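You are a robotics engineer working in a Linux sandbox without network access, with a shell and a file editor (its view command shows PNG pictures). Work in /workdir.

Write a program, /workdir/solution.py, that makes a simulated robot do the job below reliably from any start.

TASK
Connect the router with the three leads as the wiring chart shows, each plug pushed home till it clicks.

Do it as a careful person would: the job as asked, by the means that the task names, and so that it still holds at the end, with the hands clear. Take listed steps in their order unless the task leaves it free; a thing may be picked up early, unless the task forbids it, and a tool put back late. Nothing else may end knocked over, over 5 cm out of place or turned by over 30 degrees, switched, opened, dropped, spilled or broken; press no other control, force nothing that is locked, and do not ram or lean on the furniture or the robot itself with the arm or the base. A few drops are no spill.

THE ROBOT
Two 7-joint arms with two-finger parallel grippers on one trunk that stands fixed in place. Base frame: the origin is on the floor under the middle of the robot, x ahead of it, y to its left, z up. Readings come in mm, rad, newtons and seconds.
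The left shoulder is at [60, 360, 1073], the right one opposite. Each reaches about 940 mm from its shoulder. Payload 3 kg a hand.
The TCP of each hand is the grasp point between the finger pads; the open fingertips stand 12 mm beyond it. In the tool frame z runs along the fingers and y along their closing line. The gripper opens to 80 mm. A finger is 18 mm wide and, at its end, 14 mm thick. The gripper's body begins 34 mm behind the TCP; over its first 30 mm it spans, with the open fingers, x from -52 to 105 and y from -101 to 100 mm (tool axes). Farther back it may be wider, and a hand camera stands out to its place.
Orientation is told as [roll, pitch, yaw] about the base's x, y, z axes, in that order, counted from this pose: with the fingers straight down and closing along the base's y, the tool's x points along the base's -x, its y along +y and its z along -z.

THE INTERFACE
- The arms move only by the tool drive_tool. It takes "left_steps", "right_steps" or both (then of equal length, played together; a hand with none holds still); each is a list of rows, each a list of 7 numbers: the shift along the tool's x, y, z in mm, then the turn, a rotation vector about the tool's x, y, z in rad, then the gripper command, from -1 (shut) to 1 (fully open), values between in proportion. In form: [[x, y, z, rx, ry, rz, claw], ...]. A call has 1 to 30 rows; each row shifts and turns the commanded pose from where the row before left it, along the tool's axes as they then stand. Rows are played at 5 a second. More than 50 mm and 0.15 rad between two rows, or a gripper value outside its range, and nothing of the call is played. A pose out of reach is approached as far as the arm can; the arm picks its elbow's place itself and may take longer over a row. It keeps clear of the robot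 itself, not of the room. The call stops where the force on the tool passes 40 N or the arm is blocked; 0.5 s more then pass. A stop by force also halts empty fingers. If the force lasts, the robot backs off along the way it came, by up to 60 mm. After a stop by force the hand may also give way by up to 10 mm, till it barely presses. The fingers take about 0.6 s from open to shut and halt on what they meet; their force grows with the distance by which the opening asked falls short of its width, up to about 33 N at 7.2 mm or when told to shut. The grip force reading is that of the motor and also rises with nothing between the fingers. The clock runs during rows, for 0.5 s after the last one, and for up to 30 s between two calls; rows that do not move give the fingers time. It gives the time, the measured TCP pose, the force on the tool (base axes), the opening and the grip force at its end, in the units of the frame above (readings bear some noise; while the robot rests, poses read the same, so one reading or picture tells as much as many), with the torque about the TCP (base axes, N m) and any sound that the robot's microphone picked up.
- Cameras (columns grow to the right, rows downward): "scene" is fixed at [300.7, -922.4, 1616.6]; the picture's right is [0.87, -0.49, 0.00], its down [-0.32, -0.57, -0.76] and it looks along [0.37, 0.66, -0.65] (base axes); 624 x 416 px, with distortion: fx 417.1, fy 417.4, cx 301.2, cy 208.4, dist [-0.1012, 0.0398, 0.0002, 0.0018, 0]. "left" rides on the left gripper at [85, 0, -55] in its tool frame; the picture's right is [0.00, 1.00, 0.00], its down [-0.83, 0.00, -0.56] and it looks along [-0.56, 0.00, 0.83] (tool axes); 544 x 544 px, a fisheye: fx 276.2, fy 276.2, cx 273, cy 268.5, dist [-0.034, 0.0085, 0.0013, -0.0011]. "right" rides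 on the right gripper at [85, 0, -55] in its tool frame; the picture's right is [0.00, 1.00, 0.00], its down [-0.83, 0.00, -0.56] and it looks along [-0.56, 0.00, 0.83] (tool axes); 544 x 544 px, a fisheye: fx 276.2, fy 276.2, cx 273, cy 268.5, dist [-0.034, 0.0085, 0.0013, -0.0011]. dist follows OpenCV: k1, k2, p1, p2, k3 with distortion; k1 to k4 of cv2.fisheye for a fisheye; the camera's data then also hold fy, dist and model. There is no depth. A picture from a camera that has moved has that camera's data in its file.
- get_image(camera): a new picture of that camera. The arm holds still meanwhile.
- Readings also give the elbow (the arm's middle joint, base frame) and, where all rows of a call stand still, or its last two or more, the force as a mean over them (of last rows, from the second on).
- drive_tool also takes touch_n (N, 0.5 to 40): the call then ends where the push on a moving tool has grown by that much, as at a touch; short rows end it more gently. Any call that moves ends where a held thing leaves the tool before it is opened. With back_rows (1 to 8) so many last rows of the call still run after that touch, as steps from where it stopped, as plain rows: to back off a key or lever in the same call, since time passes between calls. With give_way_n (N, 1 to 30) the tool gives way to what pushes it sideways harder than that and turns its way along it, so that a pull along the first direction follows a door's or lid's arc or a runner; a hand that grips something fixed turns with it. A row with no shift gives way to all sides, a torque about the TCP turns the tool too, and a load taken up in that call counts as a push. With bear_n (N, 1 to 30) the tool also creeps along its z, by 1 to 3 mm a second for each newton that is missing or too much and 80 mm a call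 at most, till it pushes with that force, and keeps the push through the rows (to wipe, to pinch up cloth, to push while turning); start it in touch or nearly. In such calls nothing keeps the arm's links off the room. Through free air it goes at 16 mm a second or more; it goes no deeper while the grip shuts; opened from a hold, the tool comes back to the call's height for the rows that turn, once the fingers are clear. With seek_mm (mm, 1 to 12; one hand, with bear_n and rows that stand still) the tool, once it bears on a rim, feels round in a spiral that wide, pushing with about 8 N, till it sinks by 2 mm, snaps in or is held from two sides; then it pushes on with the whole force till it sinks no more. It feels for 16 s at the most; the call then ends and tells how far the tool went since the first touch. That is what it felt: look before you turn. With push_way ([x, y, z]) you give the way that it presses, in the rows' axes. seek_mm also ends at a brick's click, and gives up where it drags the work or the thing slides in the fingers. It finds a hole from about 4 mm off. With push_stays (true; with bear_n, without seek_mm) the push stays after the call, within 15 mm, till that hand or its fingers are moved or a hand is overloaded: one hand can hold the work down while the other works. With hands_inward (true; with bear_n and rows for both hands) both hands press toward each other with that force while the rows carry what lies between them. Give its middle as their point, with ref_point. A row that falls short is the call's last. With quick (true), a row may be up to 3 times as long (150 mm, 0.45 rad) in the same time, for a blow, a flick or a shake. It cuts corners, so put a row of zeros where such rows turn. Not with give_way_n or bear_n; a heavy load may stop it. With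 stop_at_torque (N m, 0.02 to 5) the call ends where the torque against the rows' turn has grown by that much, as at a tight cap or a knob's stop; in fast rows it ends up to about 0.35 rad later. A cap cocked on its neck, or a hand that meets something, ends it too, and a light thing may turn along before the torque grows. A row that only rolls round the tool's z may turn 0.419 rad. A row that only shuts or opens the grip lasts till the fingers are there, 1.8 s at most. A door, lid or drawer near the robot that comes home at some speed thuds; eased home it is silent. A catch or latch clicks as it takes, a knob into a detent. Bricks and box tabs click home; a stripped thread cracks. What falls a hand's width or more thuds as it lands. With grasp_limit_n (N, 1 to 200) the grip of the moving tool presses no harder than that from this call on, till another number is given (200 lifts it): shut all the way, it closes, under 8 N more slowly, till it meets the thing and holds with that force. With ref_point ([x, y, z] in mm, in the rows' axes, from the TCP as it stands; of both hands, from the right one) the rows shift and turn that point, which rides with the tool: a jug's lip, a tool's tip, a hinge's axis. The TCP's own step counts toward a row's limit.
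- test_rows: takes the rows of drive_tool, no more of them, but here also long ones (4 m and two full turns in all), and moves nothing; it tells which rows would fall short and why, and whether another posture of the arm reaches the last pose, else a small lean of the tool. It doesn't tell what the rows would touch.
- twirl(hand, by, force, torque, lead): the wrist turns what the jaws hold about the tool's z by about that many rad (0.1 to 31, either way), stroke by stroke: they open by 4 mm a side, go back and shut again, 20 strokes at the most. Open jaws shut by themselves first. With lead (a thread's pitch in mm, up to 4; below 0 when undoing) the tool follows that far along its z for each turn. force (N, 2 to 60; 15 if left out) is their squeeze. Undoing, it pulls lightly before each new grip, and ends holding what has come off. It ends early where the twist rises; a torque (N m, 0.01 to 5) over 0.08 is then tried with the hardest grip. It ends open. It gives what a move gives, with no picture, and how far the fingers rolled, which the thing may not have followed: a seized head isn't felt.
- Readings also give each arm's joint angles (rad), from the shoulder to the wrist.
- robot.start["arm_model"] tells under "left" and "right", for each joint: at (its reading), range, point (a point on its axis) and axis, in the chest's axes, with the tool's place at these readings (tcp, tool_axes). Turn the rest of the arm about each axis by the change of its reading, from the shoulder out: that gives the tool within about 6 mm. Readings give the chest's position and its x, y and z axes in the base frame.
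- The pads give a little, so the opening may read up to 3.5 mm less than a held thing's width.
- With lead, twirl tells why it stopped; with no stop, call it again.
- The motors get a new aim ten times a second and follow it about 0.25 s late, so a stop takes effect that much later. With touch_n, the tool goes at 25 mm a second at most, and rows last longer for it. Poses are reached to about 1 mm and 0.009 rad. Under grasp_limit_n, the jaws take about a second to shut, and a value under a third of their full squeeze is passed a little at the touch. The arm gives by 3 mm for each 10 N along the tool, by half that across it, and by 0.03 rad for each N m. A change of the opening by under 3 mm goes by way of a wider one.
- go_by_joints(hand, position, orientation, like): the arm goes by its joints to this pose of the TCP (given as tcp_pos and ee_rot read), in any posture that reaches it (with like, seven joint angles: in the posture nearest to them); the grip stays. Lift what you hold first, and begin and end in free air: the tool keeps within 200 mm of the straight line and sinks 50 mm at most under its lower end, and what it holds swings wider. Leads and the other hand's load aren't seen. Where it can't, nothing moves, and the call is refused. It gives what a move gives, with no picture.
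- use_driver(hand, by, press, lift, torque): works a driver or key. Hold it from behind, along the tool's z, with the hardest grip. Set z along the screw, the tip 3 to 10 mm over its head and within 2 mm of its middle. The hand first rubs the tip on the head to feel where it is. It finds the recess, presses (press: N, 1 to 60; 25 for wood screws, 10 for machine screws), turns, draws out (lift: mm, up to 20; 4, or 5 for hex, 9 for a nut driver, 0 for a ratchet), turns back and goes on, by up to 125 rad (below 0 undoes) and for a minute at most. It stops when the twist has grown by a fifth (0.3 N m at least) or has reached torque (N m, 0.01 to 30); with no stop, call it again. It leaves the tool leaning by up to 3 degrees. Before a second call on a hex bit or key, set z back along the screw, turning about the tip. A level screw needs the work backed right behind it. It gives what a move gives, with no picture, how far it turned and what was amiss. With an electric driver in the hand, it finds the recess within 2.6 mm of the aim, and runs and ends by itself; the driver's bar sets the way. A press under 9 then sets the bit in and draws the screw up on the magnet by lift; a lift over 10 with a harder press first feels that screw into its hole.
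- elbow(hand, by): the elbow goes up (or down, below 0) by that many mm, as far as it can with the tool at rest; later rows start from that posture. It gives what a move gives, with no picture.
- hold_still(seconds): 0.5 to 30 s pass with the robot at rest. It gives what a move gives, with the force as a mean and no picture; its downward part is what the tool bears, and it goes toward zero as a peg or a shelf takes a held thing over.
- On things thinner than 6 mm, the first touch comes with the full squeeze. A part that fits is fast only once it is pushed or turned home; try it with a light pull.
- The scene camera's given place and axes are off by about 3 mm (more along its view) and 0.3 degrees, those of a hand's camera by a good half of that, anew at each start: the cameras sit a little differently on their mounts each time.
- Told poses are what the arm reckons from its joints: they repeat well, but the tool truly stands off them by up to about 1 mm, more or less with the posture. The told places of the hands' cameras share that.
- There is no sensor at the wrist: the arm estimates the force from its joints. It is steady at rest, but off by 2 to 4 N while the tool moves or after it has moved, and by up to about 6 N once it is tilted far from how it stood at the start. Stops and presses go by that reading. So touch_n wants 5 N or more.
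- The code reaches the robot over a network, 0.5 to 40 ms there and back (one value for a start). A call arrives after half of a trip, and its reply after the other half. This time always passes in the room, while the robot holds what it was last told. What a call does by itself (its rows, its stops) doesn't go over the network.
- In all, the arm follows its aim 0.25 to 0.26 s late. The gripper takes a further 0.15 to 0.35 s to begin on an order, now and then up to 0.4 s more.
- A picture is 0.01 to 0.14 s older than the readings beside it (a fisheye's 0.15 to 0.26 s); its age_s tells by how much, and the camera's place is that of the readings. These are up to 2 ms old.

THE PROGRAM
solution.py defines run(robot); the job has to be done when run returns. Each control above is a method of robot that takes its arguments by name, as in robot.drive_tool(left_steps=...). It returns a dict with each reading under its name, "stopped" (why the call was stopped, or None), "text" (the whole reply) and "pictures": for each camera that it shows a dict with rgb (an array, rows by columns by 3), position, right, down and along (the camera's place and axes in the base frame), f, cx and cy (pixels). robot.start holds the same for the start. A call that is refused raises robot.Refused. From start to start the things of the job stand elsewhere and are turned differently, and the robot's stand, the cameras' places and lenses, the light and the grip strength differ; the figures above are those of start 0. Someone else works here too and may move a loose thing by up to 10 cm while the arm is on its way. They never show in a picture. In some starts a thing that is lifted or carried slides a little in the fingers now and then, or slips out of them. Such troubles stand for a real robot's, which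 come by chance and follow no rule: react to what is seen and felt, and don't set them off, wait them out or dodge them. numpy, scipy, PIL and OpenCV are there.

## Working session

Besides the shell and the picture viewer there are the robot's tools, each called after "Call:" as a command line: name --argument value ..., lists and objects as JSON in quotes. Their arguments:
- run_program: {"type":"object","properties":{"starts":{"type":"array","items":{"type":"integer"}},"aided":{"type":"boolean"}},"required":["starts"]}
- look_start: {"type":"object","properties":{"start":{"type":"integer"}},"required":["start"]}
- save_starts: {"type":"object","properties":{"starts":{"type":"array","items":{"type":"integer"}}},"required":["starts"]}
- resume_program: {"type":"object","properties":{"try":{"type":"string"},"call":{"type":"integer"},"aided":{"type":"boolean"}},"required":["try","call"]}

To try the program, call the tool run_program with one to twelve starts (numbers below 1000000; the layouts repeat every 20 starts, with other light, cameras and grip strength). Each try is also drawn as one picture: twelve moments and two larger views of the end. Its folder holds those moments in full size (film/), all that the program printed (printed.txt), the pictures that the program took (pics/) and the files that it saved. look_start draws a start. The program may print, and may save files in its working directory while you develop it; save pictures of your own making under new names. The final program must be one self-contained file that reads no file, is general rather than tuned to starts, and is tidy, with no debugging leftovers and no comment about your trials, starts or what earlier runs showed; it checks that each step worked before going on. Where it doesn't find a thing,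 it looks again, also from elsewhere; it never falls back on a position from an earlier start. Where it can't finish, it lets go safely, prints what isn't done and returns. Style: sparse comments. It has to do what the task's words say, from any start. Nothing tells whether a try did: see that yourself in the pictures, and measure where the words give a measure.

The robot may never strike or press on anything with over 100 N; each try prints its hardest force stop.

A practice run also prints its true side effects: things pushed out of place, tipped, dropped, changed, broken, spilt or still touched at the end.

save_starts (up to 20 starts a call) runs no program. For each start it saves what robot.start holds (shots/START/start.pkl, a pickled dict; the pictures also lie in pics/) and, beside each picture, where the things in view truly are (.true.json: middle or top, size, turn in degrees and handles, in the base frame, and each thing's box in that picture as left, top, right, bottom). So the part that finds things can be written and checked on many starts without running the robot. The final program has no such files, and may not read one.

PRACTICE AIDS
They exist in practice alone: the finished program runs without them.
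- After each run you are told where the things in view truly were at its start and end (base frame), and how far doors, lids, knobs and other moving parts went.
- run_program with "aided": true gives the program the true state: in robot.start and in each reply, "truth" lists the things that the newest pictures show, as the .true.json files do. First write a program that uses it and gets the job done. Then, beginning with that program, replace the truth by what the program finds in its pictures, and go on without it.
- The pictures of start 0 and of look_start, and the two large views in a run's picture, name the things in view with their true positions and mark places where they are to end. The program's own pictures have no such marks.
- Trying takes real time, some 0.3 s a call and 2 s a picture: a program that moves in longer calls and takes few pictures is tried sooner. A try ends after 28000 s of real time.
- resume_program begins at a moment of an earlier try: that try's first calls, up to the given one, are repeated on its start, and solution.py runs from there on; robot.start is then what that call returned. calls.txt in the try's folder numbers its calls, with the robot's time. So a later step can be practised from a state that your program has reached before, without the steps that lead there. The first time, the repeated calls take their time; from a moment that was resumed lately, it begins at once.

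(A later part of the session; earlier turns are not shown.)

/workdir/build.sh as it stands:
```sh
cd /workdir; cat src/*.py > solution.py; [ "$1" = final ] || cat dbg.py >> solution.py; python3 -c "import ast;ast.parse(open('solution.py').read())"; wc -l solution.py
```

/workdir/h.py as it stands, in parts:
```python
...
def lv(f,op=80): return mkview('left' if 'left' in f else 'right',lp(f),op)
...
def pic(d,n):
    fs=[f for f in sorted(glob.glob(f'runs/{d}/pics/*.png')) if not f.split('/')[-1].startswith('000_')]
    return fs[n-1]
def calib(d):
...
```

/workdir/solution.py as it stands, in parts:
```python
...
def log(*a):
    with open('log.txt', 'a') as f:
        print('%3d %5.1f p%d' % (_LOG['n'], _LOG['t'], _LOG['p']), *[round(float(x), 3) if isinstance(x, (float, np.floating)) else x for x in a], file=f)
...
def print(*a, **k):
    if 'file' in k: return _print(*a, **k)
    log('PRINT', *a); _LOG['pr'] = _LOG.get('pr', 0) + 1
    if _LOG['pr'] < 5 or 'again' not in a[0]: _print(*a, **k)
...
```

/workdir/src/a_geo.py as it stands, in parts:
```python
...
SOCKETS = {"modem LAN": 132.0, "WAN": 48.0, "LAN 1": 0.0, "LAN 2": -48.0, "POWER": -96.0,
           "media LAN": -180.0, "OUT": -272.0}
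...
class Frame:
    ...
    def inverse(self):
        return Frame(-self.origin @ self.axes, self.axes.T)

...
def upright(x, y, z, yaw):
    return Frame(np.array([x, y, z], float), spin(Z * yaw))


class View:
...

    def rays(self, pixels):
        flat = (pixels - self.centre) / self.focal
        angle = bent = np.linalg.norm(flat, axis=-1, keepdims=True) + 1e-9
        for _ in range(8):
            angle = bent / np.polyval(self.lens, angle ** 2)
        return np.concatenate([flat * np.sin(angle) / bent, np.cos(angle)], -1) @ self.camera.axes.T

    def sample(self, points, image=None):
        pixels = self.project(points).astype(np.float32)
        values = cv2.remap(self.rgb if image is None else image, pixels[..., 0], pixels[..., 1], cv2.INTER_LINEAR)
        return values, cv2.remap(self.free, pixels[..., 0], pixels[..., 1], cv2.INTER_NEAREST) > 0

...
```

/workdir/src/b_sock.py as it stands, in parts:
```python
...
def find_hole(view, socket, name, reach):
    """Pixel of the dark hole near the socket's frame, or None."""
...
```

View /workdir/v/m.png

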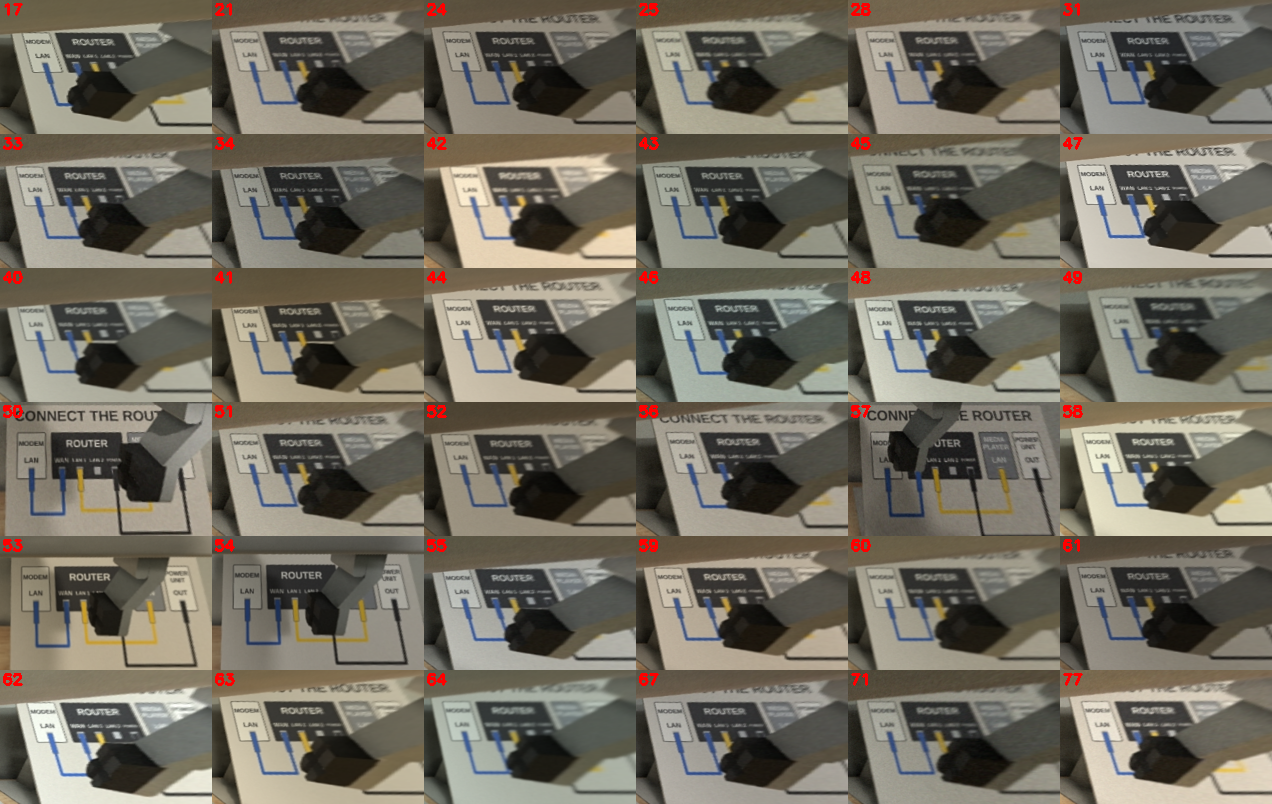

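```bash
cd /workdir && rm -rf src_dbg && cp -r src src_dbg && sed -i '/^ *log(/d' src/f_job.py && sh build.sh final && python3 -m pyflakes solution.py 2>&1 | head; python3 - <<'E'
import ast,re
s=open('/workdir/solution.py').read(); t=ast.parse(s)
names=set()
for n in ast.walk(t):
    if isinstance(n,(ast.FunctionDef,ast.ClassDef)): names.add(n.name)
for n in t.body:
    if isinstance(n,ast.Assign):
        for x in ast.walk(n.targets[0]):
            if isinstance(x,ast.Name): names.add(x.id)
print('unused',[n for n in names if len(re.findall(r'\b'+n+r'\b',s))<2])
print('long',[(i+1,len(l)) for i,l in enumerate(s.split('\n')) if len(l)>120])
print([w for w in ('truth','open(','pickle','log(','imwrite') if re.search(r'(?<![\w.])'+re.escape(w),s)])
E
sed -n '/^ASIDE/,$p' solution.py | sed -n '1,215p'; tail -n 12 src/e_plan.py | cat -A | tail -5
```

```text
995 solution.py
python3.13: No module named pyflakes
unused ['rays', '__matmul__']
long []
[]
ASIDE = {"left": facing(-180, 400, 170), "right": facing(-180, -480, 170)}
SURVEYS = ({"left": facing(-110, 130, 130), "right": facing(-110, -250, 130)},
           {"left": facing(-125, -10, 150), "right": facing(-125, -370, 150)})
INSPECTION = {"left": facing(-125, 80, 120, pitch=25), "right": facing(-125, -190, 120, pitch=25)}
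CALIBRATION = (((-60, 20, 85), -50, 8), ((-90, 0, 100), 35, 25), ((-45, -60, 70), 0, 8))
BEFORE = np.array([-70.0, 0, 42.0])
ROUNDS = 40


class Job:
    def __init__(self, robot):
        self.arms = Arms(robot)
        self.holes, self.holds = {}, {}
        self.filled = {}
        self.setbacks = dict.fromkeys(CHART, 0)
        self.in_hand, self.waiting, self.idle_rounds = None, {}, 0
        self.troubles = (Trouble, robot.Refused)

    def todo(self):
        return [colour for colour, names in CHART.items() if not all(name in self.filled for name in names)]

    def seated(self, name):
        return Frame(self.holes[name] + Z * HALF_BODY, np.array([-Z, -Y, -X]).T)

    def planner(self, lead):
        return Planner(lead, self.holds[lead.colour], self.filled)

    def locate_sockets(self):
        arms = self.arms
        views = [arms.raw_view(hand, arms.robot.start["pictures"][hand]) for hand in HANDS]
        for shift in (0, 130, -130, None):
            rough, score = spot_router(views)
            if score > 0.7:
                arms.board, views = rough, []
                for poses in [{hand: facing(x, -50 + SIDE[hand] * (180 + y), z, SIDE[hand] * yaw, pitch)
                               for hand in HANDS} for (x, y, z), yaw, pitch in CALIBRATION] + [SURVEYS[0]]:
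                    arms.move(poses)
                    views += [arms.raw_view(hand) for hand in HANDS]
                if fit := fit_board(views, rough):
                    arms.board, arms.mounts, self.holes = fit
                    return
            if shift is not None:
                arms.board = upright(0, 0, 0, 0)
                arms.move({hand: facing(650, shift + SIDE[hand] * 170, 1080) for hand in HANDS})
                views = [arms.raw_view(hand) for hand in HANDS]
        raise Trouble("the sockets were not found")

    def choose_holds(self):
        """A hand that cannot reach its socket holds its plug so that the other hand can take it over."""
        for colour, names in CHART.items():
            self.holds[colour] = {hand: GRASP if self.arms.reaches({**ASIDE, hand: self.seated(name) @ GRASP})
                                  else OFFER for hand, name in zip(HANDS, names)}

    def survey(self):
        """The leads that are still to do, those on top and in front first."""
        arms, views = self.arms, []
        arms.opening = {hand: 80.0 for hand in HANDS}
        for poses in SURVEYS:
            arms.move(poses)
            views += [arms.look(hand) for hand in HANDS]
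            maps = colour_maps(views)
            leads = [find_lead(views, maps, colour) for colour in self.todo()]
            if all(lead.whole for lead in leads):
                break
        return sorted(leads, key=lambda lead: (lead.covered, lead.path[:, 0].mean()) if lead.whole
                      else (not self.setbacks[lead.colour], FRONT))

    def look_again(self, hand, colour, plug, within=6):
        """The plug's pose from a close look."""
        view = self.arms.look(hand)
        pose, misfit = fit_plug([view], colour, plug)
        if misfit > 0.2:
            guesses = plug_candidates(colour_maps([view])[colour])
            guess = min(guesses, key=lambda guess: np.linalg.norm(guess.origin - plug.origin), default=plug)
            pose, misfit = fit_plug([view], colour, guess)
        if misfit > 0.2 or np.linalg.norm(pose.origin - plug.origin) > within or angle_between(pose, plug) > 0.6:
            raise Trouble(f"the {colour} plug is not where it was seen")
        return pose

    def rake(self, lead, strokes):
        """Draws plugs that lie too near the devices towards the front with the shut fingers."""
        arms = self.arms
        for hand in strokes:
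            arms.opening[hand] = 0.0
        arms.move({**ASIDE, **{hand: (edge @ RAKE).shifted(Z * 45) for hand, (edge, _) in strokes.items()}})
        for hand, (edge, _) in strokes.items():
            plug = self.look_again(hand, lead.colour, lead.plugs[hand])
            arms.lower(hand, (edge @ RAKE).shifted(plug.origin - lead.plugs[hand].origin))
        ends = {hand: upright(*(edge.origin - X * way), 0) @ RAKE for hand, (edge, way) in strokes.items()}
        arms.move(ends, step=15)
        back = {hand: end.shifted([6, 0, 2]) for hand, end in ends.items()}
        arms.move(back, {hand: pose.shifted(Z * 60) for hand, pose in back.items()})

    def lay(self, places):
        """Lays the held plugs on the table, one after the other."""
        arms = self.arms
        tools = {hand: place @ arms.held[hand] for hand, place in places.items()}
        arms.move({hand: raised(tool) for hand, tool in tools.items()}, step=25)
        for hand, tool in tools.items():
            arms.move({hand: tool.shifted(Z * 8)}, step=20)
            arms.lower(hand, tool.shifted(Z), slack=8)
            arms.let_go(hand)
            arms.move({hand: tool.shifted(Z * 18)}, {hand: raised(tool, 50)})

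    def lay_out(self, hand, colour, place):
        """Lays down the one held plug, once the other one lies on the table: else the lead could slide off."""
        arms, free = self.arms, OTHER[hand]
        low, inward = raised(place @ arms.held[hand]), -SIDE[hand] * Y
        top = low.shifted([np.mean(TOP_X) - low.origin[0], 0, 365])
        arms.opening[free] = 80.0
        for _ in range(3):
            arms.move({hand: low}, {free: SURVEYS[0][free]}, step=25)
            views = [arms.look(free)]
            plugs = find_lead(views, colour_maps(views), colour).plugs.values()
            if any((plug.origin - place.origin) @ inward > 200 for plug in plugs):
                break
            arms.move({free: ASIDE[free]})
            for way in (140, 230):
                arms.approach({hand: top.shifted(inward * way)}, step=20)
            arms.rest(3)
            arms.move({hand: top.shifted(inward * 60 - Z * 150)}, step=20)
        self.lay({hand: place})

    def pinch_up(self, lead, hand, hold):
        arms = self.arms
        arms.opening[hand] = WIDTH[lead.colour] + PLAY
        arms.move({**ASIDE, hand: (lead.plugs[hand] @ hold).shifted(Z * 45)})
        plug = self.look_again(hand, lead.colour, lead.plugs[hand])
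        arms.lower(hand, plug @ hold)
        arms.take(hand, plug, WIDTH[lead.colour])
        arms.move({hand: plug.shifted(Z * 25) @ hold}, step=20)

    def make_room(self, lead, others):
        """Moves a plug or two so that the lead comes nearer to being graspable; False if nothing helps."""
        planner = self.planner(lead)
        cramped = planner.cramped()
        places = {hand: place for hand in cramped if planner.pinch(hand) and (place := planner.place_nearby(hand))}
        strokes = {hand: stroke for hand in cramped if (stroke := planner.stroke(hand))
                   and not (hand in places and lead.plugs[hand].origin[0] < -140)}
        if len(strokes) == 2 and strokes["left"][0].origin[1] - strokes["right"][0].origin[1] < 280:
            del strokes[min(strokes, key=lambda hand: strokes[hand][1])]
        if strokes:
            self.rake(lead, strokes)
            return True
        for hand, place in places.items():
            self.pinch_up(lead, hand, planner.pinch(hand))
            self.lay({hand: place})
            return True
        for hand in cramped:
            for other in others:
                if other.whole and FRONT + 20 < other.plugs[hand].origin[0] < lead.plugs[hand].origin[0]:
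                    if stroke := self.planner(other).stroke(hand, all_the_way=True):
                        self.rake(other, {hand: stroke})
                        return True
        return False

    def stretch(self, lead):
        """Lifts a lead that lies badly by one plug and lays it out afresh; False if neither plug can be had."""
        planner = self.planner(lead)
        self.setbacks[lead.colour] += 1
        tries = self.setbacks[lead.colour]
        hands = list(lead.plugs)[::(-1) ** tries]
        for hand in hands:
            if hold := planner.pinch(hand):
                place = planner.place_at_end(hand, inward=40 * (tries // 2 % 3))
                self.pinch_up(lead, hand, hold)
                self.arms.move({hand: place.shifted([20, -140 * SIDE[hand], 100]) @ hold}, step=20)
                self.lay_out(hand, lead.colour, place)
                return True
        for hand in hands:
            if stroke := planner.stroke(hand):
                self.rake(lead, {hand: stroke})
                return True
        return False

    def pick_up(self, lead):
        arms, colour, holds = self.arms, lead.colour, self.holds[lead.colour]
        order = sorted(HANDS, key=lambda hand: holds[hand] is OFFER)
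        waiting = {order[1]: raised(lead.plugs[order[1]] @ holds[order[1]], 50)}
        for hand, within in zip(order, (6, 60)):
            arms.opening[hand] = WIDTH[colour] + PLAY
            arms.move({**waiting, hand: (lead.plugs[hand] @ holds[hand]).shifted(Z * 35)})
            plug = self.look_again(hand, colour, lead.plugs[hand], within)
            tool = plug @ holds[hand]
            if np.linalg.norm(plug.origin - lead.plugs[hand].origin) > 4 and not self.planner(lead).fits(tool):
                raise Trouble(f"there is no room to grasp the {colour} plug")
            arms.move({hand: tool.shifted(Z * 18)})
            arms.lower(hand, tool)
            arms.take(hand, plug, WIDTH[colour])
            clear = tool.shifted(Z * 30) if holds[hand] is OFFER else raised(tool)
            arms.move({hand: tool.shifted(Z * 10)}, {hand: clear}, step=20)
        return order

    def check_hold(self, hand, colour):
        expected = self.arms.tool(hand) @ self.arms.held[hand].inverse()
        pose, misfit = fit_plug([self.arms.look(hand)], colour, expected, free=(0, 1, 2, 4))
        if misfit < 0.2 and abs((expected.inverse() @ pose).origin[0]) > 7:
            raise Trouble(f"the {colour} plug has slid in the {hand} hand")

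    def insert(self, hand, colour, name):
        """Pushes the held plug in till it clicks, trying to either side in case it sits askew in the fingers."""
        arms, seat = self.arms, self.seated(name)
        for offset in (0, -6, 5):
            home = seat.shifted(X * offset) @ arms.held[hand]
            arms.move({hand: home.shifted(Z * BEFORE[2])})
            self.check_hold(hand, colour)
            arms.move({hand: home.shifted(Z * (NOSE[colour] + 7))}, step=10)
            latched = arms.push(hand)
            if not latched and arms.tool(hand).origin[2] < home.origin[2] - 2:
                # The fingers have slid down the plug: take it again higher up.
                arms.let_go(hand)
                arms.move({hand: (seat @ GRASP).shifted(Z * 8)})
                arms.take(hand, seat.shifted(Z * 6), WIDTH[colour])
                latched = arms.push(hand)
            if latched:
            if self.free(OTHER[hand], place @ upright(-LENGTH, 0, 0, np.pi)):$
                return place$
        return next(self.places(hand, near), squared(hand, *near[:2]))$
$
$
```

```bash
cd /workdir && python3 - <<'E'
import re
p='src/a_geo.py'; s=open(p).read()
a=s.index('    def rays('); b=s.index('    def sample(')
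open(p,'w').write(s[:a]+s[b:])
E
sh build.sh final; cat > t26.py <<'E'
from h import *
import cv2
orig=cv2.matchTemplate; rec=[]
def spy(*a):
    r=orig(*a); rec.append(r.max()); return r
out={n:[] for n in SOCKETS}
for d in sorted(glob.glob('runs/01[349]_*')):
    d=d[5:]; b,m,hs=calib(d)
    n=len([f for f in glob.glob(f'runs/{d}/pics/*.png') if not f.split('/')[-1].startswith('000_')])
    vs=[]
    for k in (n-1,n):
        v=lv(pic(d,k),26); v.camera=b.inverse()@v.told@m[v.hand]; vs.append(v)
    cv2.matchTemplate=spy
    for name in SOCKETS:
        rec.clear(); [find_hole(v,upright(*hs[name],0),name,3) for v in vs]
        out[name].append(max(rec,default=np.nan))
    cv2.matchTemplate=orig
for n,v in out.items(): print(n,np.round(100*np.nanpercentile(v,[0,50,100])),np.isnan(v).sum())
E
python3 t26.py
```

```text
988 solution.py
modem LAN [64. 69. 73.] 0
WAN [70. 72. 73.] 0
LAN 1 [62. 62. 63.] 34
LAN 2 [nan nan nan] 36
POWER [nan nan nan] 36
media LAN [55. 68. 74.] 0
OUT [48. 51. 51.] 33
numpy/lib/_nanfunctions_impl.py:1406: RuntimeWarning: All-NaN slice encountered
  return _nanquantile_unchecked(
```

```bash
cd /workdir && ls && cat build.sh && wc -l src/*.py solution.py && cat src/f_job.py
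```

```text
build.sh
dbg.py
e1.py
e2.py
e3.py
e4.py
h.py
kin.py
lg.sh
lib0.py
mkexp.sh
pics
runs
shots
solution.py
src
src_dbg
src_v1
start0
t1.py
t10.py
t11.py
t12.py
t13.py
t14.py
t15.py
t16.py
t17.py
t18.py
t19.py
t2.py
t20.py
t21.py
t22.py
t23.py
t24.py
t25.py
t26.py
t3.py
t4.py
t5.py
t6.py
t7.py
t8.py
t9.py
tools.py
v
cd /workdir; cat src/*.py > solution.py; [ "$1" = final ] || cat dbg.py >> solution.py; python3 -c "import ast;ast.parse(open('solution.py').read())"; wc -l solution.py
  108 src/a_geo.py
   89 src/b_sock.py
  189 src/c_lead.py
  117 src/d_arms.py
  128 src/e_plan.py
  357 src/f_job.py
  988 solution.py
 1976 total
ASIDE = {"left": facing(-180, 400, 170), "right": facing(-180, -480, 170)}
SURVEYS = ({"left": facing(-110, 130, 130), "right": facing(-110, -250, 130)},
           {"left": facing(-125, -10, 150), "right": facing(-125, -370, 150)})
INSPECTION = {"left": facing(-125, 80, 120, pitch=25), "right": facing(-125, -190, 120, pitch=25)}
CALIBRATION = (((-60, 20, 85), -50, 8), ((-90, 0, 100), 35, 25), ((-45, -60, 70), 0, 8))
BEFORE = np.array([-70.0, 0, 42.0])
ROUNDS = 40


class Job:
    def __init__(self, robot):
        self.arms = Arms(robot)
        self.holes, self.holds = {}, {}
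        self.filled = {}
        self.setbacks = dict.fromkeys(CHART, 0)
        self.in_hand, self.waiting, self.idle_rounds = None, {}, 0
        self.troubles = (Trouble, robot.Refused)

    def todo(self):
        return [colour for colour, names in CHART.items() if not all(name in self.filled for name in names)]

    def seated(self, name):
        return Frame(self.holes[name] + Z * HALF_BODY, np.array([-Z, -Y, -X]).T)

    def planner(self, lead):
        return Planner(lead, self.holds[lead.colour], self.filled)

    def locate_sockets(self):
        arms = self.arms
        views = [arms.raw_view(hand, arms.robot.start["pictures"][hand]) for hand in HANDS]
        for shift in (0, 130, -130, None):
            rough, score = spot_router(views)
            if score > 0.7:
                arms.board, views = rough, []
                for poses in [{hand: facing(x, -50 + SIDE[hand] * (180 + y), z, SIDE[hand] * yaw, pitch)
                               for hand in HANDS} for (x, y, z), yaw, pitch in CALIBRATION] + [SURVEYS[0]]:
                    arms.move(poses)
                    views += [arms.raw_view(hand) for hand in HANDS]
                if fit := fit_board(views, rough):
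                    arms.board, arms.mounts, self.holes = fit
                    return
            if shift is not None:
                arms.board = upright(0, 0, 0, 0)
                arms.move({hand: facing(650, shift + SIDE[hand] * 170, 1080) for hand in HANDS})
                views = [arms.raw_view(hand) for hand in HANDS]
        raise Trouble("the sockets were not found")

    def choose_holds(self):
        """A hand that cannot reach its socket holds its plug so that the other hand can take it over."""
        for colour, names in CHART.items():
            self.holds[colour] = {hand: GRASP if self.arms.reaches({**ASIDE, hand: self.seated(name) @ GRASP})
                                  else OFFER for hand, name in zip(HANDS, names)}

    def survey(self):
        """The leads that are still to do, those on top and in front first."""
        arms, views = self.arms, []
        arms.opening = {hand: 80.0 for hand in HANDS}
        for poses in SURVEYS:
            arms.move(poses)
            views += [arms.look(hand) for hand in HANDS]
            maps = colour_maps(views)
            leads = [find_lead(views, maps, colour) for colour in self.todo()]
            if all(lead.whole for lead in leads):
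                break
        return sorted(leads, key=lambda lead: (lead.covered, lead.path[:, 0].mean()) if lead.whole
                      else (not self.setbacks[lead.colour], FRONT))

    def look_again(self, hand, colour, plug, within=6):
        """The plug's pose from a close look."""
        view = self.arms.look(hand)
        pose, misfit = fit_plug([view], colour, plug)
        if misfit > 0.2:
            guesses = plug_candidates(colour_maps([view])[colour])
            guess = min(guesses, key=lambda guess: np.linalg.norm(guess.origin - plug.origin), default=plug)
            pose, misfit = fit_plug([view], colour, guess)
        if misfit > 0.2 or np.linalg.norm(pose.origin - plug.origin) > within or angle_between(pose, plug) > 0.6:
            raise Trouble(f"the {colour} plug is not where it was seen")
        return pose

    def rake(self, lead, strokes):
        """Draws plugs that lie too near the devices towards the front with the shut fingers."""
        arms = self.arms
        for hand in strokes:
            arms.opening[hand] = 0.0
        arms.move({**ASIDE, **{hand: (edge @ RAKE).shifted(Z * 45) for hand, (edge, _) in strokes.items()}})
        for hand, (edge, _) in strokes.items():
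            plug = self.look_again(hand, lead.colour, lead.plugs[hand])
            arms.lower(hand, (edge @ RAKE).shifted(plug.origin - lead.plugs[hand].origin))
        ends = {hand: upright(*(edge.origin - X * way), 0) @ RAKE for hand, (edge, way) in strokes.items()}
        arms.move(ends, step=15)
        back = {hand: end.shifted([6, 0, 2]) for hand, end in ends.items()}
        arms.move(back, {hand: pose.shifted(Z * 60) for hand, pose in back.items()})

    def lay(self, places):
        """Lays the held plugs on the table, one after the other."""
        arms = self.arms
        tools = {hand: place @ arms.held[hand] for hand, place in places.items()}
        arms.move({hand: raised(tool) for hand, tool in tools.items()}, step=25)
        for hand, tool in tools.items():
            arms.move({hand: tool.shifted(Z * 8)}, step=20)
            arms.lower(hand, tool.shifted(Z), slack=8)
            arms.let_go(hand)
            arms.move({hand: tool.shifted(Z * 18)}, {hand: raised(tool, 50)})

    def lay_out(self, hand, colour, place):
        """Lays down the one held plug, once the other one lies on the table: else the lead could slide off."""
        arms, free = self.arms, OTHER[hand]
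        low, inward = raised(place @ arms.held[hand]), -SIDE[hand] * Y
        top = low.shifted([np.mean(TOP_X) - low.origin[0], 0, 365])
        arms.opening[free] = 80.0
        for _ in range(3):
            arms.move({hand: low}, {free: SURVEYS[0][free]}, step=25)
            views = [arms.look(free)]
            plugs = find_lead(views, colour_maps(views), colour).plugs.values()
            if any((plug.origin - place.origin) @ inward > 200 for plug in plugs):
                break
            arms.move({free: ASIDE[free]})
            for way in (140, 230):
                arms.approach({hand: top.shifted(inward * way)}, step=20)
            arms.rest(3)
            arms.move({hand: top.shifted(inward * 60 - Z * 150)}, step=20)
        self.lay({hand: place})

    def pinch_up(self, lead, hand, hold):
        arms = self.arms
        arms.opening[hand] = WIDTH[lead.colour] + PLAY
        arms.move({**ASIDE, hand: (lead.plugs[hand] @ hold).shifted(Z * 45)})
        plug = self.look_again(hand, lead.colour, lead.plugs[hand])
        arms.lower(hand, plug @ hold)
        arms.take(hand, plug, WIDTH[lead.colour])
        arms.move({hand: plug.shifted(Z * 25) @ hold}, step=20)

    def make_room(self, lead, others):
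        """Moves a plug or two so that the lead comes nearer to being graspable; False if nothing helps."""
        planner = self.planner(lead)
        cramped = planner.cramped()
        places = {hand: place for hand in cramped if planner.pinch(hand) and (place := planner.place_nearby(hand))}
        strokes = {hand: stroke for hand in cramped if (stroke := planner.stroke(hand))
                   and not (hand in places and lead.plugs[hand].origin[0] < -140)}
        if len(strokes) == 2 and strokes["left"][0].origin[1] - strokes["right"][0].origin[1] < 280:
            del strokes[min(strokes, key=lambda hand: strokes[hand][1])]
        if strokes:
            self.rake(lead, strokes)
            return True
        for hand, place in places.items():
            self.pinch_up(lead, hand, planner.pinch(hand))
            self.lay({hand: place})
            return True
        for hand in cramped:
            for other in others:
                if other.whole and FRONT + 20 < other.plugs[hand].origin[0] < lead.plugs[hand].origin[0]:
                    if stroke := self.planner(other).stroke(hand, all_the_way=True):
                        self.rake(other, {hand: stroke})
                        return True
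        return False

    def stretch(self, lead):
        """Lifts a lead that lies badly by one plug and lays it out afresh; False if neither plug can be had."""
        planner = self.planner(lead)
        self.setbacks[lead.colour] += 1
        tries = self.setbacks[lead.colour]
        hands = list(lead.plugs)[::(-1) ** tries]
        for hand in hands:
            if hold := planner.pinch(hand):
                place = planner.place_at_end(hand, inward=40 * (tries // 2 % 3))
                self.pinch_up(lead, hand, hold)
                self.arms.move({hand: place.shifted([20, -140 * SIDE[hand], 100]) @ hold}, step=20)
                self.lay_out(hand, lead.colour, place)
                return True
        for hand in hands:
            if stroke := planner.stroke(hand):
                self.rake(lead, {hand: stroke})
                return True
        return False

    def pick_up(self, lead):
        arms, colour, holds = self.arms, lead.colour, self.holds[lead.colour]
        order = sorted(HANDS, key=lambda hand: holds[hand] is OFFER)
        waiting = {order[1]: raised(lead.plugs[order[1]] @ holds[order[1]], 50)}
        for hand, within in zip(order, (6, 60)):
            arms.opening[hand] = WIDTH[colour] + PLAY
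            arms.move({**waiting, hand: (lead.plugs[hand] @ holds[hand]).shifted(Z * 35)})
            plug = self.look_again(hand, colour, lead.plugs[hand], within)
            tool = plug @ holds[hand]
            if np.linalg.norm(plug.origin - lead.plugs[hand].origin) > 4 and not self.planner(lead).fits(tool):
                raise Trouble(f"there is no room to grasp the {colour} plug")
            arms.move({hand: tool.shifted(Z * 18)})
            arms.lower(hand, tool)
            arms.take(hand, plug, WIDTH[colour])
            clear = tool.shifted(Z * 30) if holds[hand] is OFFER else raised(tool)
            arms.move({hand: tool.shifted(Z * 10)}, {hand: clear}, step=20)
        return order

    def check_hold(self, hand, colour):
        expected = self.arms.tool(hand) @ self.arms.held[hand].inverse()
        pose, misfit = fit_plug([self.arms.look(hand)], colour, expected, free=(0, 1, 2, 4))
        if misfit < 0.2 and abs((expected.inverse() @ pose).origin[0]) > 7:
            raise Trouble(f"the {colour} plug has slid in the {hand} hand")

    def insert(self, hand, colour, name):
        """Pushes the held plug in till it clicks, trying to either side in case it sits askew in the fingers."""
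        arms, seat = self.arms, self.seated(name)
        for offset in (0, -6, 5):
            home = seat.shifted(X * offset) @ arms.held[hand]
            arms.move({hand: home.shifted(Z * BEFORE[2])})
            self.check_hold(hand, colour)
            arms.move({hand: home.shifted(Z * (NOSE[colour] + 7))}, step=10)
            latched = arms.push(hand)
            if not latched and arms.tool(hand).origin[2] < home.origin[2] - 2:
                # The fingers have slid down the plug: take it again higher up.
                arms.let_go(hand)
                arms.move({hand: (seat @ GRASP).shifted(Z * 8)})
                arms.take(hand, seat.shifted(Z * 6), WIDTH[colour])
                latched = arms.push(hand)
            if latched:
                self.filled[name] = hand
                arms.let_go(hand)
                arms.move({hand: backed(arms.tool(hand), 55)})
                return
            arms.move({hand: arms.tool(hand).shifted(Z * 14)}, step=8)
        raise Trouble(f"the {colour} plug did not click into {name}")

    def hand_over(self, colour, giver, plug):
        """The other hand takes the plug from the opposite side, fingertips to fingertips."""
        arms, taker = self.arms, OTHER[giver]
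        flipped = plug @ Frame(np.zeros(3), turn(X, 180))
        arms.opening[taker] = WIDTH[colour] + PLAY
        arms.move({taker: backed(flipped @ HALF, 260)})
        arms.move({giver: plug @ arms.held[giver], taker: backed(flipped @ HALF, 35)}, step=25)
        arms.lower(taker, flipped @ HALF)
        arms.take(taker, flipped, WIDTH[colour])
        arms.let_go(giver)
        arms.move({giver: backed(arms.tool(giver), 120)}, {giver: ASIDE[giver]})

    def connect(self, lead):
        arms, colour = self.arms, lead.colour
        first, second = self.pick_up(lead)
        self.setbacks[colour] = 0
        names, side = dict(zip(HANDS, CHART[colour])), SIDE[first]
        along, passing = SOCKETS[names[first]], self.holds[colour][second] is OFFER
        offered = Frame(np.array([-165, along - side * 185, 100]), turn(Z, -side * 90) @ turn(Y, 48))
        self.waiting = {second: (offered @ OFFER).shifted([0, -side * 50, -20]) if passing else Frame(
            np.array([-163, along - side * 258, 34]), turn(Z, -side * 114) @ slanted(-5))}
        arms.move({first: (self.seated(names[first]) @ GRASP).shifted(BEFORE), **self.waiting})
        self.insert(first, colour, names[first])
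        along = SOCKETS[names[second]]
        arms.move({first: facing(-180, along + side * 380, 170, pitch=20)})
        if passing:
            self.hand_over(colour, second, offered)
        hand = first if passing else second
        arms.move({hand: (self.seated(names[second]) @ GRASP).shifted(BEFORE)})
        self.insert(hand, colour, names[second])
        arms.move({hand: facing(-150, along + SIDE[hand] * 120, 130, pitch=20)})

    def withdraw(self):
        """Takes held plugs out of the sockets and away from them."""
        for hand in list(self.arms.held):
            if (tool := self.arms.tool(hand)).origin[0] > -55:
                self.arms.move({hand: tool.shifted(Z * 28)}, step=8)
                self.arms.move({hand: tool.shifted(BEFORE)})

    def take_back(self, lead):
        """Gets the lead back onto the table and the hands clear; a plug that is in alone is pulled first."""
        arms, colour = self.arms, lead.colour
        seated = {name: self.filled[name] for name in CHART[colour] if name in self.filled and colour in self.todo()}
        for hand in set(seated.values()) & set(arms.held):
            arms.let_go(hand)
        for hand in HANDS:
            if hand not in arms.held:
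                if arms.tool(hand).origin[2] < 40:
                    arms.move({hand: backed(arms.tool(hand), 45)})
                arms.move({hand: ASIDE[hand]})
        self.withdraw()
        for name, hand in seated.items():
            if arms.held:
                arms.move(self.waiting)
            tool = self.seated(name) @ GRASP
            arms.opening[hand] = WIDTH[colour] + PLAY
            arms.move({hand: tool.shifted(BEFORE)}, {hand: backed(tool, 35)})
            arms.lower(hand, tool)
            del self.filled[name]
            arms.take(hand, self.seated(name), WIDTH[colour])
            self.withdraw()
        if len(arms.held) == 2:
            self.lay(lead.plugs)
        for hand in list(arms.held):
            self.lay_out(hand, colour, self.planner(lead).place_at_end(hand))

    def inspect(self):
        """Forgets any socket whose hole still shows."""
        self.arms.move(INSPECTION)
        views = [self.arms.look(hand) for hand in HANDS]
        for name in list(self.filled):
            if any(find_hole(view, upright(*self.holes[name], 0), name, 3) is not None for view in views):
                print(f"{name} is empty again")
                del self.filled[name]

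    def work_on(self, lead, others):
        """Takes the next step with the lead; False if there is none."""
        if any(name in self.filled for name in CHART[lead.colour]):
            self.take_back(lead)
            return True
        if not lead.whole or self.setbacks[lead.colour] % 3 == 2:
            return self.stretch(lead)
        if self.planner(lead).cramped():
            return self.make_room(lead, others) or self.stretch(lead)
        self.connect(lead)
        return True

    def recover(self, lead):
        """Clears up after a step that went wrong; if that keeps failing too, the hands first let go."""
        self.setbacks[lead.colour] += 1
        for attempt in range(6):
            try:
                return self.take_back(lead)
            except self.troubles as trouble:
                print(f"Trying again: {trouble}")
                if attempt >= 2:
                    self.arms.let_all_go()
        raise Trouble("the hands did not get clear")

    def advance(self):
        """One step of the job; False once it is finished or no plug can be got at."""
        if self.todo():
            leads = self.survey()
            for lead in leads:
                self.in_hand = lead
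                worked = self.work_on(lead, [other for other in leads if other is not lead])
                self.in_hand = None
                if worked:
                    return True
            self.idle_rounds += 1
            return self.idle_rounds < 3
        self.inspect()
        return bool(self.todo())

    def run(self):
        try:
            self.locate_sockets()
            self.choose_holds()
            for _ in range(ROUNDS):
                try:
                    if not self.advance():
                        break
                except self.troubles as trouble:
                    print(f"Trying again: {trouble}")
                    lead, self.in_hand = self.in_hand, None
                    if lead:
                        self.recover(lead)
        except self.troubles as trouble:
            print(f"Giving up: {trouble}")
        for colour in self.todo():
            print(f"Not done: the {colour} lead from {CHART[colour][0]} to {CHART[colour][1]}")


def run(robot):
    Job(robot).run()
```

```bash
cd /workdir && cat src/a_geo.py src/b_sock.py && cat t26.py h.py
```

```text
"""Plugs the three leads into the router and its devices, one hand to each end of a lead."""
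from dataclasses import dataclass

import cv2
import numpy as np
from scipy import ndimage
from scipy.optimize import least_squares
from scipy.sparse import coo_matrix
from scipy.sparse.csgraph import dijkstra
from scipy.spatial.transform import Rotation

HANDS = ("left", "right")
SIDE = {"left": 1, "right": -1}
OTHER = {"left": "right", "right": "left"}
X, Y, Z = np.eye(3)
DOWN = np.diag([-1.0, 1.0, -1.0])

# Board frame, in mm: origin in the mouth of LAN 1, x away from the robot, y along the sockets, z up.
SOCKETS = {"modem LAN": 132.0, "WAN": 48.0, "LAN 1": 0.0, "LAN 2": -48.0, "POWER": -96.0,
           "media LAN": -180.0, "OUT": -272.0}
ROUND = ("POWER", "OUT")
CHART = {"blue": ("modem LAN", "WAN"), "yellow": ("LAN 1", "media LAN"), "black": ("POWER", "OUT")}
TABLE = -46.0


def spin(vector):
    return Rotation.from_rotvec(vector).as_matrix()


def turn(axis, degrees):
    return spin(axis * np.radians(degrees))


def unit(vector):
    return vector / np.linalg.norm(vector, axis=-1, keepdims=True)


def grid(xs, ys, z):
    return np.stack(np.broadcast_arrays(xs[:, None], ys[None, :], float(z)), -1)


def blur(image, sigma):
    return cv2.GaussianBlur(image, (0, 0), sigma)


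@dataclass
class Frame:
    """A place and three axes (columns)."""
    origin: np.ndarray
    axes: np.ndarray

    def __matmul__(self, other):
        if isinstance(other, Frame):
            return Frame(self @ other.origin, self.axes @ other.axes)
        return np.asarray(other, float) @ self.axes.T + self.origin

    def inverse(self):
        return Frame(-self.origin @ self.axes, self.axes.T)

    def shifted(self, by):
        return Frame(self.origin + by, self.axes)


def nudge(values):
    return Frame(np.array(values[:3], float), spin(values[3:6]))


def upright(x, y, z, yaw):
    return Frame(np.array([x, y, z], float), spin(Z * yaw))


class View:
    """A hand camera's picture; `camera` is its pose in the frame that the caller works in."""

    def __init__(self, hand, picture, tool, opening):
        self.hand, self.rgb = hand, np.asarray(picture["rgb"], np.float32)
        axes = np.array([picture["right"], picture["down"], picture["along"]], float).T
        self.told = Frame(np.array(picture["position"], float), Rotation.from_matrix(axes).as_matrix())
        self.camera = self.told
        self.focal = np.array([picture["f"], picture["fy"]])
        self.centre = np.array([picture["cx"], picture["cy"]])
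        self.lens = np.r_[picture["dist"][::-1], 1.0]
        rows, columns = np.indices(self.rgb.shape[:2])
        angle = np.hypot(columns - self.centre[0], rows - self.centre[1]) / self.focal[0]
        self.free = np.uint8((angle < 1.03) & (rows < self.project(tool @ [30, 0, -30])[1]))
        for side in (1, -1):
            finger = [[x, side * (opening / 2 + y), z] for x in (-11, 11) for y, z in
                      ((0.5, 14), (17, 14), (34, -15), (34, -34), (0.5, -34))]
            cv2.fillConvexPoly(self.free, cv2.convexHull(self.project(tool @ finger).astype(np.int32)), 0)
        self.free = np.pad(self.free[2:-2, 2:-2], 2)

    def project(self, points, camera=None):
        local = (camera or self.camera).inverse() @ points
        radius = np.hypot(local[..., :1], local[..., 1:2]) + 1e-9
        angle = np.arctan2(radius, local[..., 2:])
        return self.centre + self.focal * local[..., :2] * angle * np.polyval(self.lens, angle ** 2) / radius

    def sample(self, points, image=None):
        pixels = self.project(points).astype(np.float32)
        values = cv2.remap(self.rgb if image is None else image, pixels[..., 0], pixels[..., 1], cv2.INTER_LINEAR)
        return values, cv2.remap(self.free, pixels[..., 0], pixels[..., 1], cv2.INTER_NEAREST) > 0

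    def grain(self, points):
        """About how many mm of a level surface a pixel covers."""
        offset = self.camera.origin - points
        return (offset ** 2).sum(-1) / np.maximum(np.abs(offset[..., 2]), 1) / self.focal[0]


def hole_shape(x, y, name):
    return np.hypot(x, y) < 3.5 if name in ROUND else (np.abs(x) < 4.75) & (np.abs(y) < 6.75)


def spot_router(views):
    """Rough board frame from the router's four light socket plates, and how well they match."""
    fine = grid(np.arange(-17.75, 22, 0.5), np.arange(-119.75, 72, 0.5), 0)
    pattern = np.zeros(fine.shape[:2], np.float32)
    for name in ("WAN", "LAN 1", "LAN 2", "POWER"):
        x, y = fine[..., 0], fine[..., 1] - SOCKETS[name]
        pattern[(np.abs(x) < 13.5) & (np.abs(y) < 16.5) & ~hole_shape(x, y, name)] = 1
    pattern = blur(cv2.resize(pattern, None, fx=0.25, fy=0.25, interpolation=cv2.INTER_AREA), 0.8)
    xs, ys = np.arange(500, 1100, 2.0), np.arange(-600, 600, 2.0)

    def match(height, yaw):
        frame, total = upright(0, 0, height, np.radians(yaw)), 0
        for view in views:
            grey = view.sample(frame @ grid(xs, ys, 0))[0].mean(-1)
            grey[::2, ::2] += 8
            score = cv2.matchTemplate(grey, pattern, cv2.TM_CCOEFF_NORMED)
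            total = total + cv2.dilate(np.clip(score, 0, 1) ** 3, np.ones((3, 3)))
        i, j = np.unravel_index(np.argmax(total), total.shape)
        return total[i, j] / len(views), height, yaw, frame @ upright(xs[i] + 17, ys[j] + 119, 0, 0)

    def best(trials):
        return max((match(*trial) for trial in trials), key=lambda found: found[0])

    _, height, yaw, _ = best((h, a) for h in range(740, 961, 20) for a in (-8, 0, 8))
    score, _, _, frame = best((height + h, yaw + a) for h in (-12, -6, 0, 6, 12) for a in (-3, 0, 3))
    return frame, score ** (1 / 3)


def find_hole(view, socket, name, reach):
    """Pixel of the dark hole near the socket's frame, or None."""
    if view.grain(socket.origin) > 2.0:
        return None
    step, half_x, half_y = 0.5, 9, 11
    xs, ys = (np.arange(-half - reach, half + reach + 0.1, step) for half in (half_x, half_y))
    patch, shown = view.sample(socket @ grid(xs, ys, 0))
    if not shown[len(xs) // 2 - 16:len(xs) // 2 + 17, len(ys) // 2].all():
        return None
    plate = grid(np.arange(-half_x, half_x + 0.1, step), np.arange(-half_y, half_y + 0.1, step), 0)
    pattern = blur(np.float32(~hole_shape(plate[..., 0], plate[..., 1], name)), 2.5)
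    score = cv2.matchTemplate(np.log(patch.mean(-1) + 20), pattern, cv2.TM_CCOEFF_NORMED)
    i, j = np.unravel_index(np.argmax(score), score.shape)
    if score[i, j] < 0.85 or not (0 < i < len(score) - 1 and 0 < j < score.shape[1] - 1):
        return None
    peak = [k + 0.5 * (a - c) / (a - 2 * b + c) for k, (a, b, c) in
            ((i, score[i - 1:i + 2, j]), (j, score[i, j - 1:j + 2]))]
    return view.project(socket @ [peak[0] * step - reach, peak[1] * step - reach, 0])


def fit_board(views, rough):
    """Board frame, socket places and both cameras' mounting errors, fitted together to the holes."""
    names = list(SOCKETS)
    nominal = np.array([[0, SOCKETS[name], 0] for name in names], float)
    spread = np.r_[[50, 50, 50, 0.5], [2.0, 2.0, 2.0, 0.004, 0.004, 0.004] * 2, [0.4] * 2 * len(names)]

    def unpack(values):
        mounts = {hand: nudge(values[4 + 6 * k:10 + 6 * k]) for k, hand in enumerate(HANDS)}
        return rough @ upright(*values[:4]), mounts, nominal + np.pad(values[16:].reshape(-1, 2), ((0, 0), (0, 1)))

    def errors(values):
        board, mounts, holes = unpack(values)
        misses = [(view.project(board @ holes[seen], view.told @ mounts[view.hand]) - pixels).ravel() / 0.4
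                  for view, seen, pixels in sightings]
        return np.concatenate(misses + [values / spread])

    values = np.zeros(len(spread))
    for reach in (14, 5):
        board, mounts, holes = unpack(values)
        sightings = []
        for view in views:
            view.camera = view.told @ mounts[view.hand]
            found = {k: find_hole(view, board @ upright(*holes[k], 0), name, reach) for k, name in enumerate(names)}
            seen = [k for k, pixel in found.items() if pixel is not None]
            if seen:
                sightings.append((view, seen, np.array([found[k] for k in seen])))
        counts = np.bincount([k for _, seen, _ in sightings for k in seen], minlength=len(names))
        if counts.min() < 2:
            return None
        fit = least_squares(errors, values, x_scale=spread, loss="soft_l1", f_scale=2.0)
        values = fit.x
    if np.median(np.abs(fit.fun[:-len(spread)])) > 2:
        return None
    board, mounts, holes = unpack(values)
    return board, mounts, dict(zip(names, holes))


from h import *
import cv2
orig=cv2.matchTemplate; rec=[]
def spy(*a):
    r=orig(*a); rec.append(r.max()); return r
out={n:[] for n in SOCKETS}
for d in sorted(glob.glob('runs/01[349]_*')):
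    d=d[5:]; b,m,hs=calib(d)
    n=len([f for f in glob.glob(f'runs/{d}/pics/*.png') if not f.split('/')[-1].startswith('000_')])
    vs=[]
    for k in (n-1,n):
        v=lv(pic(d,k),26); v.camera=b.inverse()@v.told@m[v.hand]; vs.append(v)
    cv2.matchTemplate=spy
    for name in SOCKETS:
        rec.clear(); [find_hole(v,upright(*hs[name],0),name,3) for v in vs]
        out[name].append(max(rec,default=np.nan))
    cv2.matchTemplate=orig
for n,v in out.items(): print(n,np.round(100*np.nanpercentile(v,[0,50,100])),np.isnan(v).sum())
import json,glob,cv2,numpy as np,pickle,time,sys
src=''.join(open(f).read() for f in sorted(glob.glob('/workdir/src/*.py')))
exec(compile(src,'solution','exec'))
from tools import mont
np.set_printoptions(precision=1,suppress=True,linewidth=200)
SH={**{s:(0,0) for s in(0,1,2,4,6,8,12)},**{s:(0,50) for s in(3,10,11,13,14,16,19)},**{s:(0,100) for s in(5,15,18)},17:(0,150),7:(-50,-50),9:(-50,-50)}
def TO(s): return np.array([783+SH[s%20][0],38+SH[s%20][1],846.])
def lp(f):
    p=json.load(open(f[:-4]+'.json')); p['rgb']=cv2.imread(f)[:,:,::-1].copy(); return p
CAMF=Frame(np.array([85,0,-55.]),Rotation.from_matrix(np.array([[0,1,0],[-.827,0,-.562],[-.562,0,.827]]).T).as_matrix())
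def mkview(h,p,op=80):
    c=Frame(np.array(p['position'],float),Rotation.from_matrix(np.array([p['right'],p['down'],p['along']]).T).as_matrix())
    return View(h,p,c@CAMF.inverse(),op)
def lv(f,op=80): return mkview('left' if 'left' in f else 'right',lp(f),op)
def runviews(d): return [lv(f) for f in sorted(glob.glob(d+'/pics/*.png')) if 'scene' not in f]
import re
def pic(d,n):
    fs=[f for f in sorted(glob.glob(f'runs/{d}/pics/*.png')) if not f.split('/')[-1].startswith('000_')]
    return fs[n-1]
def calib(d):
    import os
    c=f'v/cal_{d}.pkl'
    if not os.path.exists(c):
        vs=[lv(pic(d,n)) for n in range(1,9)]
        s=int(d.split('start')[1]); b,m,hs=fit_board(vs,upright(*TO(s),0))
        pickle.dump((b.origin,b.axes,{k:(x.origin,x.axes) for k,x in m.items()},hs),open(c,'wb'))
    o,a,m,hs=pickle.load(open(c,'rb'))
    return Frame(o,a),{k:Frame(*x) for k,x in m.items()},hs
_W={}
def bview(d,n,op=80):
    b,m,hs=calib(d); v=lv(pic(d,n),op); v.camera=b.inverse()@v.told@m[v.hand]
    if d not in _W:
        _W[d]={}
        for k in (9,10): bview(d,k)
    _W[d][v.hand]=add_colours(v,_W[d].get(v.hand)); v.tool=v.camera@CAMF.inverse()
    return v
def overlay(v,colour,pose,r=70,s=3):
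    c=v.project(pose.origin).astype(int); u0,v0=np.clip(c-r,0,544-2*r)
    a=np.uint8(v.rgb[v0:v0+2*r,u0:u0+2*r]); b=np.uint8(255*(v.colours[colour]*(0.4+0.6*v.free))[v0:v0+2*r,u0:u0+2*r])
    out=[]
    for im in (a,np.dstack([b]*3)):
        im=cv2.resize(im,None,fx=s,fy=s,interpolation=cv2.INTER_CUBIC)
        for part in (box(-14,14,WIDTH[colour]/2,6.5),RELIEF):
            p=((v.project(pose@part)-[u0,v0]+0.5)*s).astype(np.int32); cv2.polylines(im,[cv2.convexHull(p)],True,(255,0,0),1)
        out.append(im)
    return out
```

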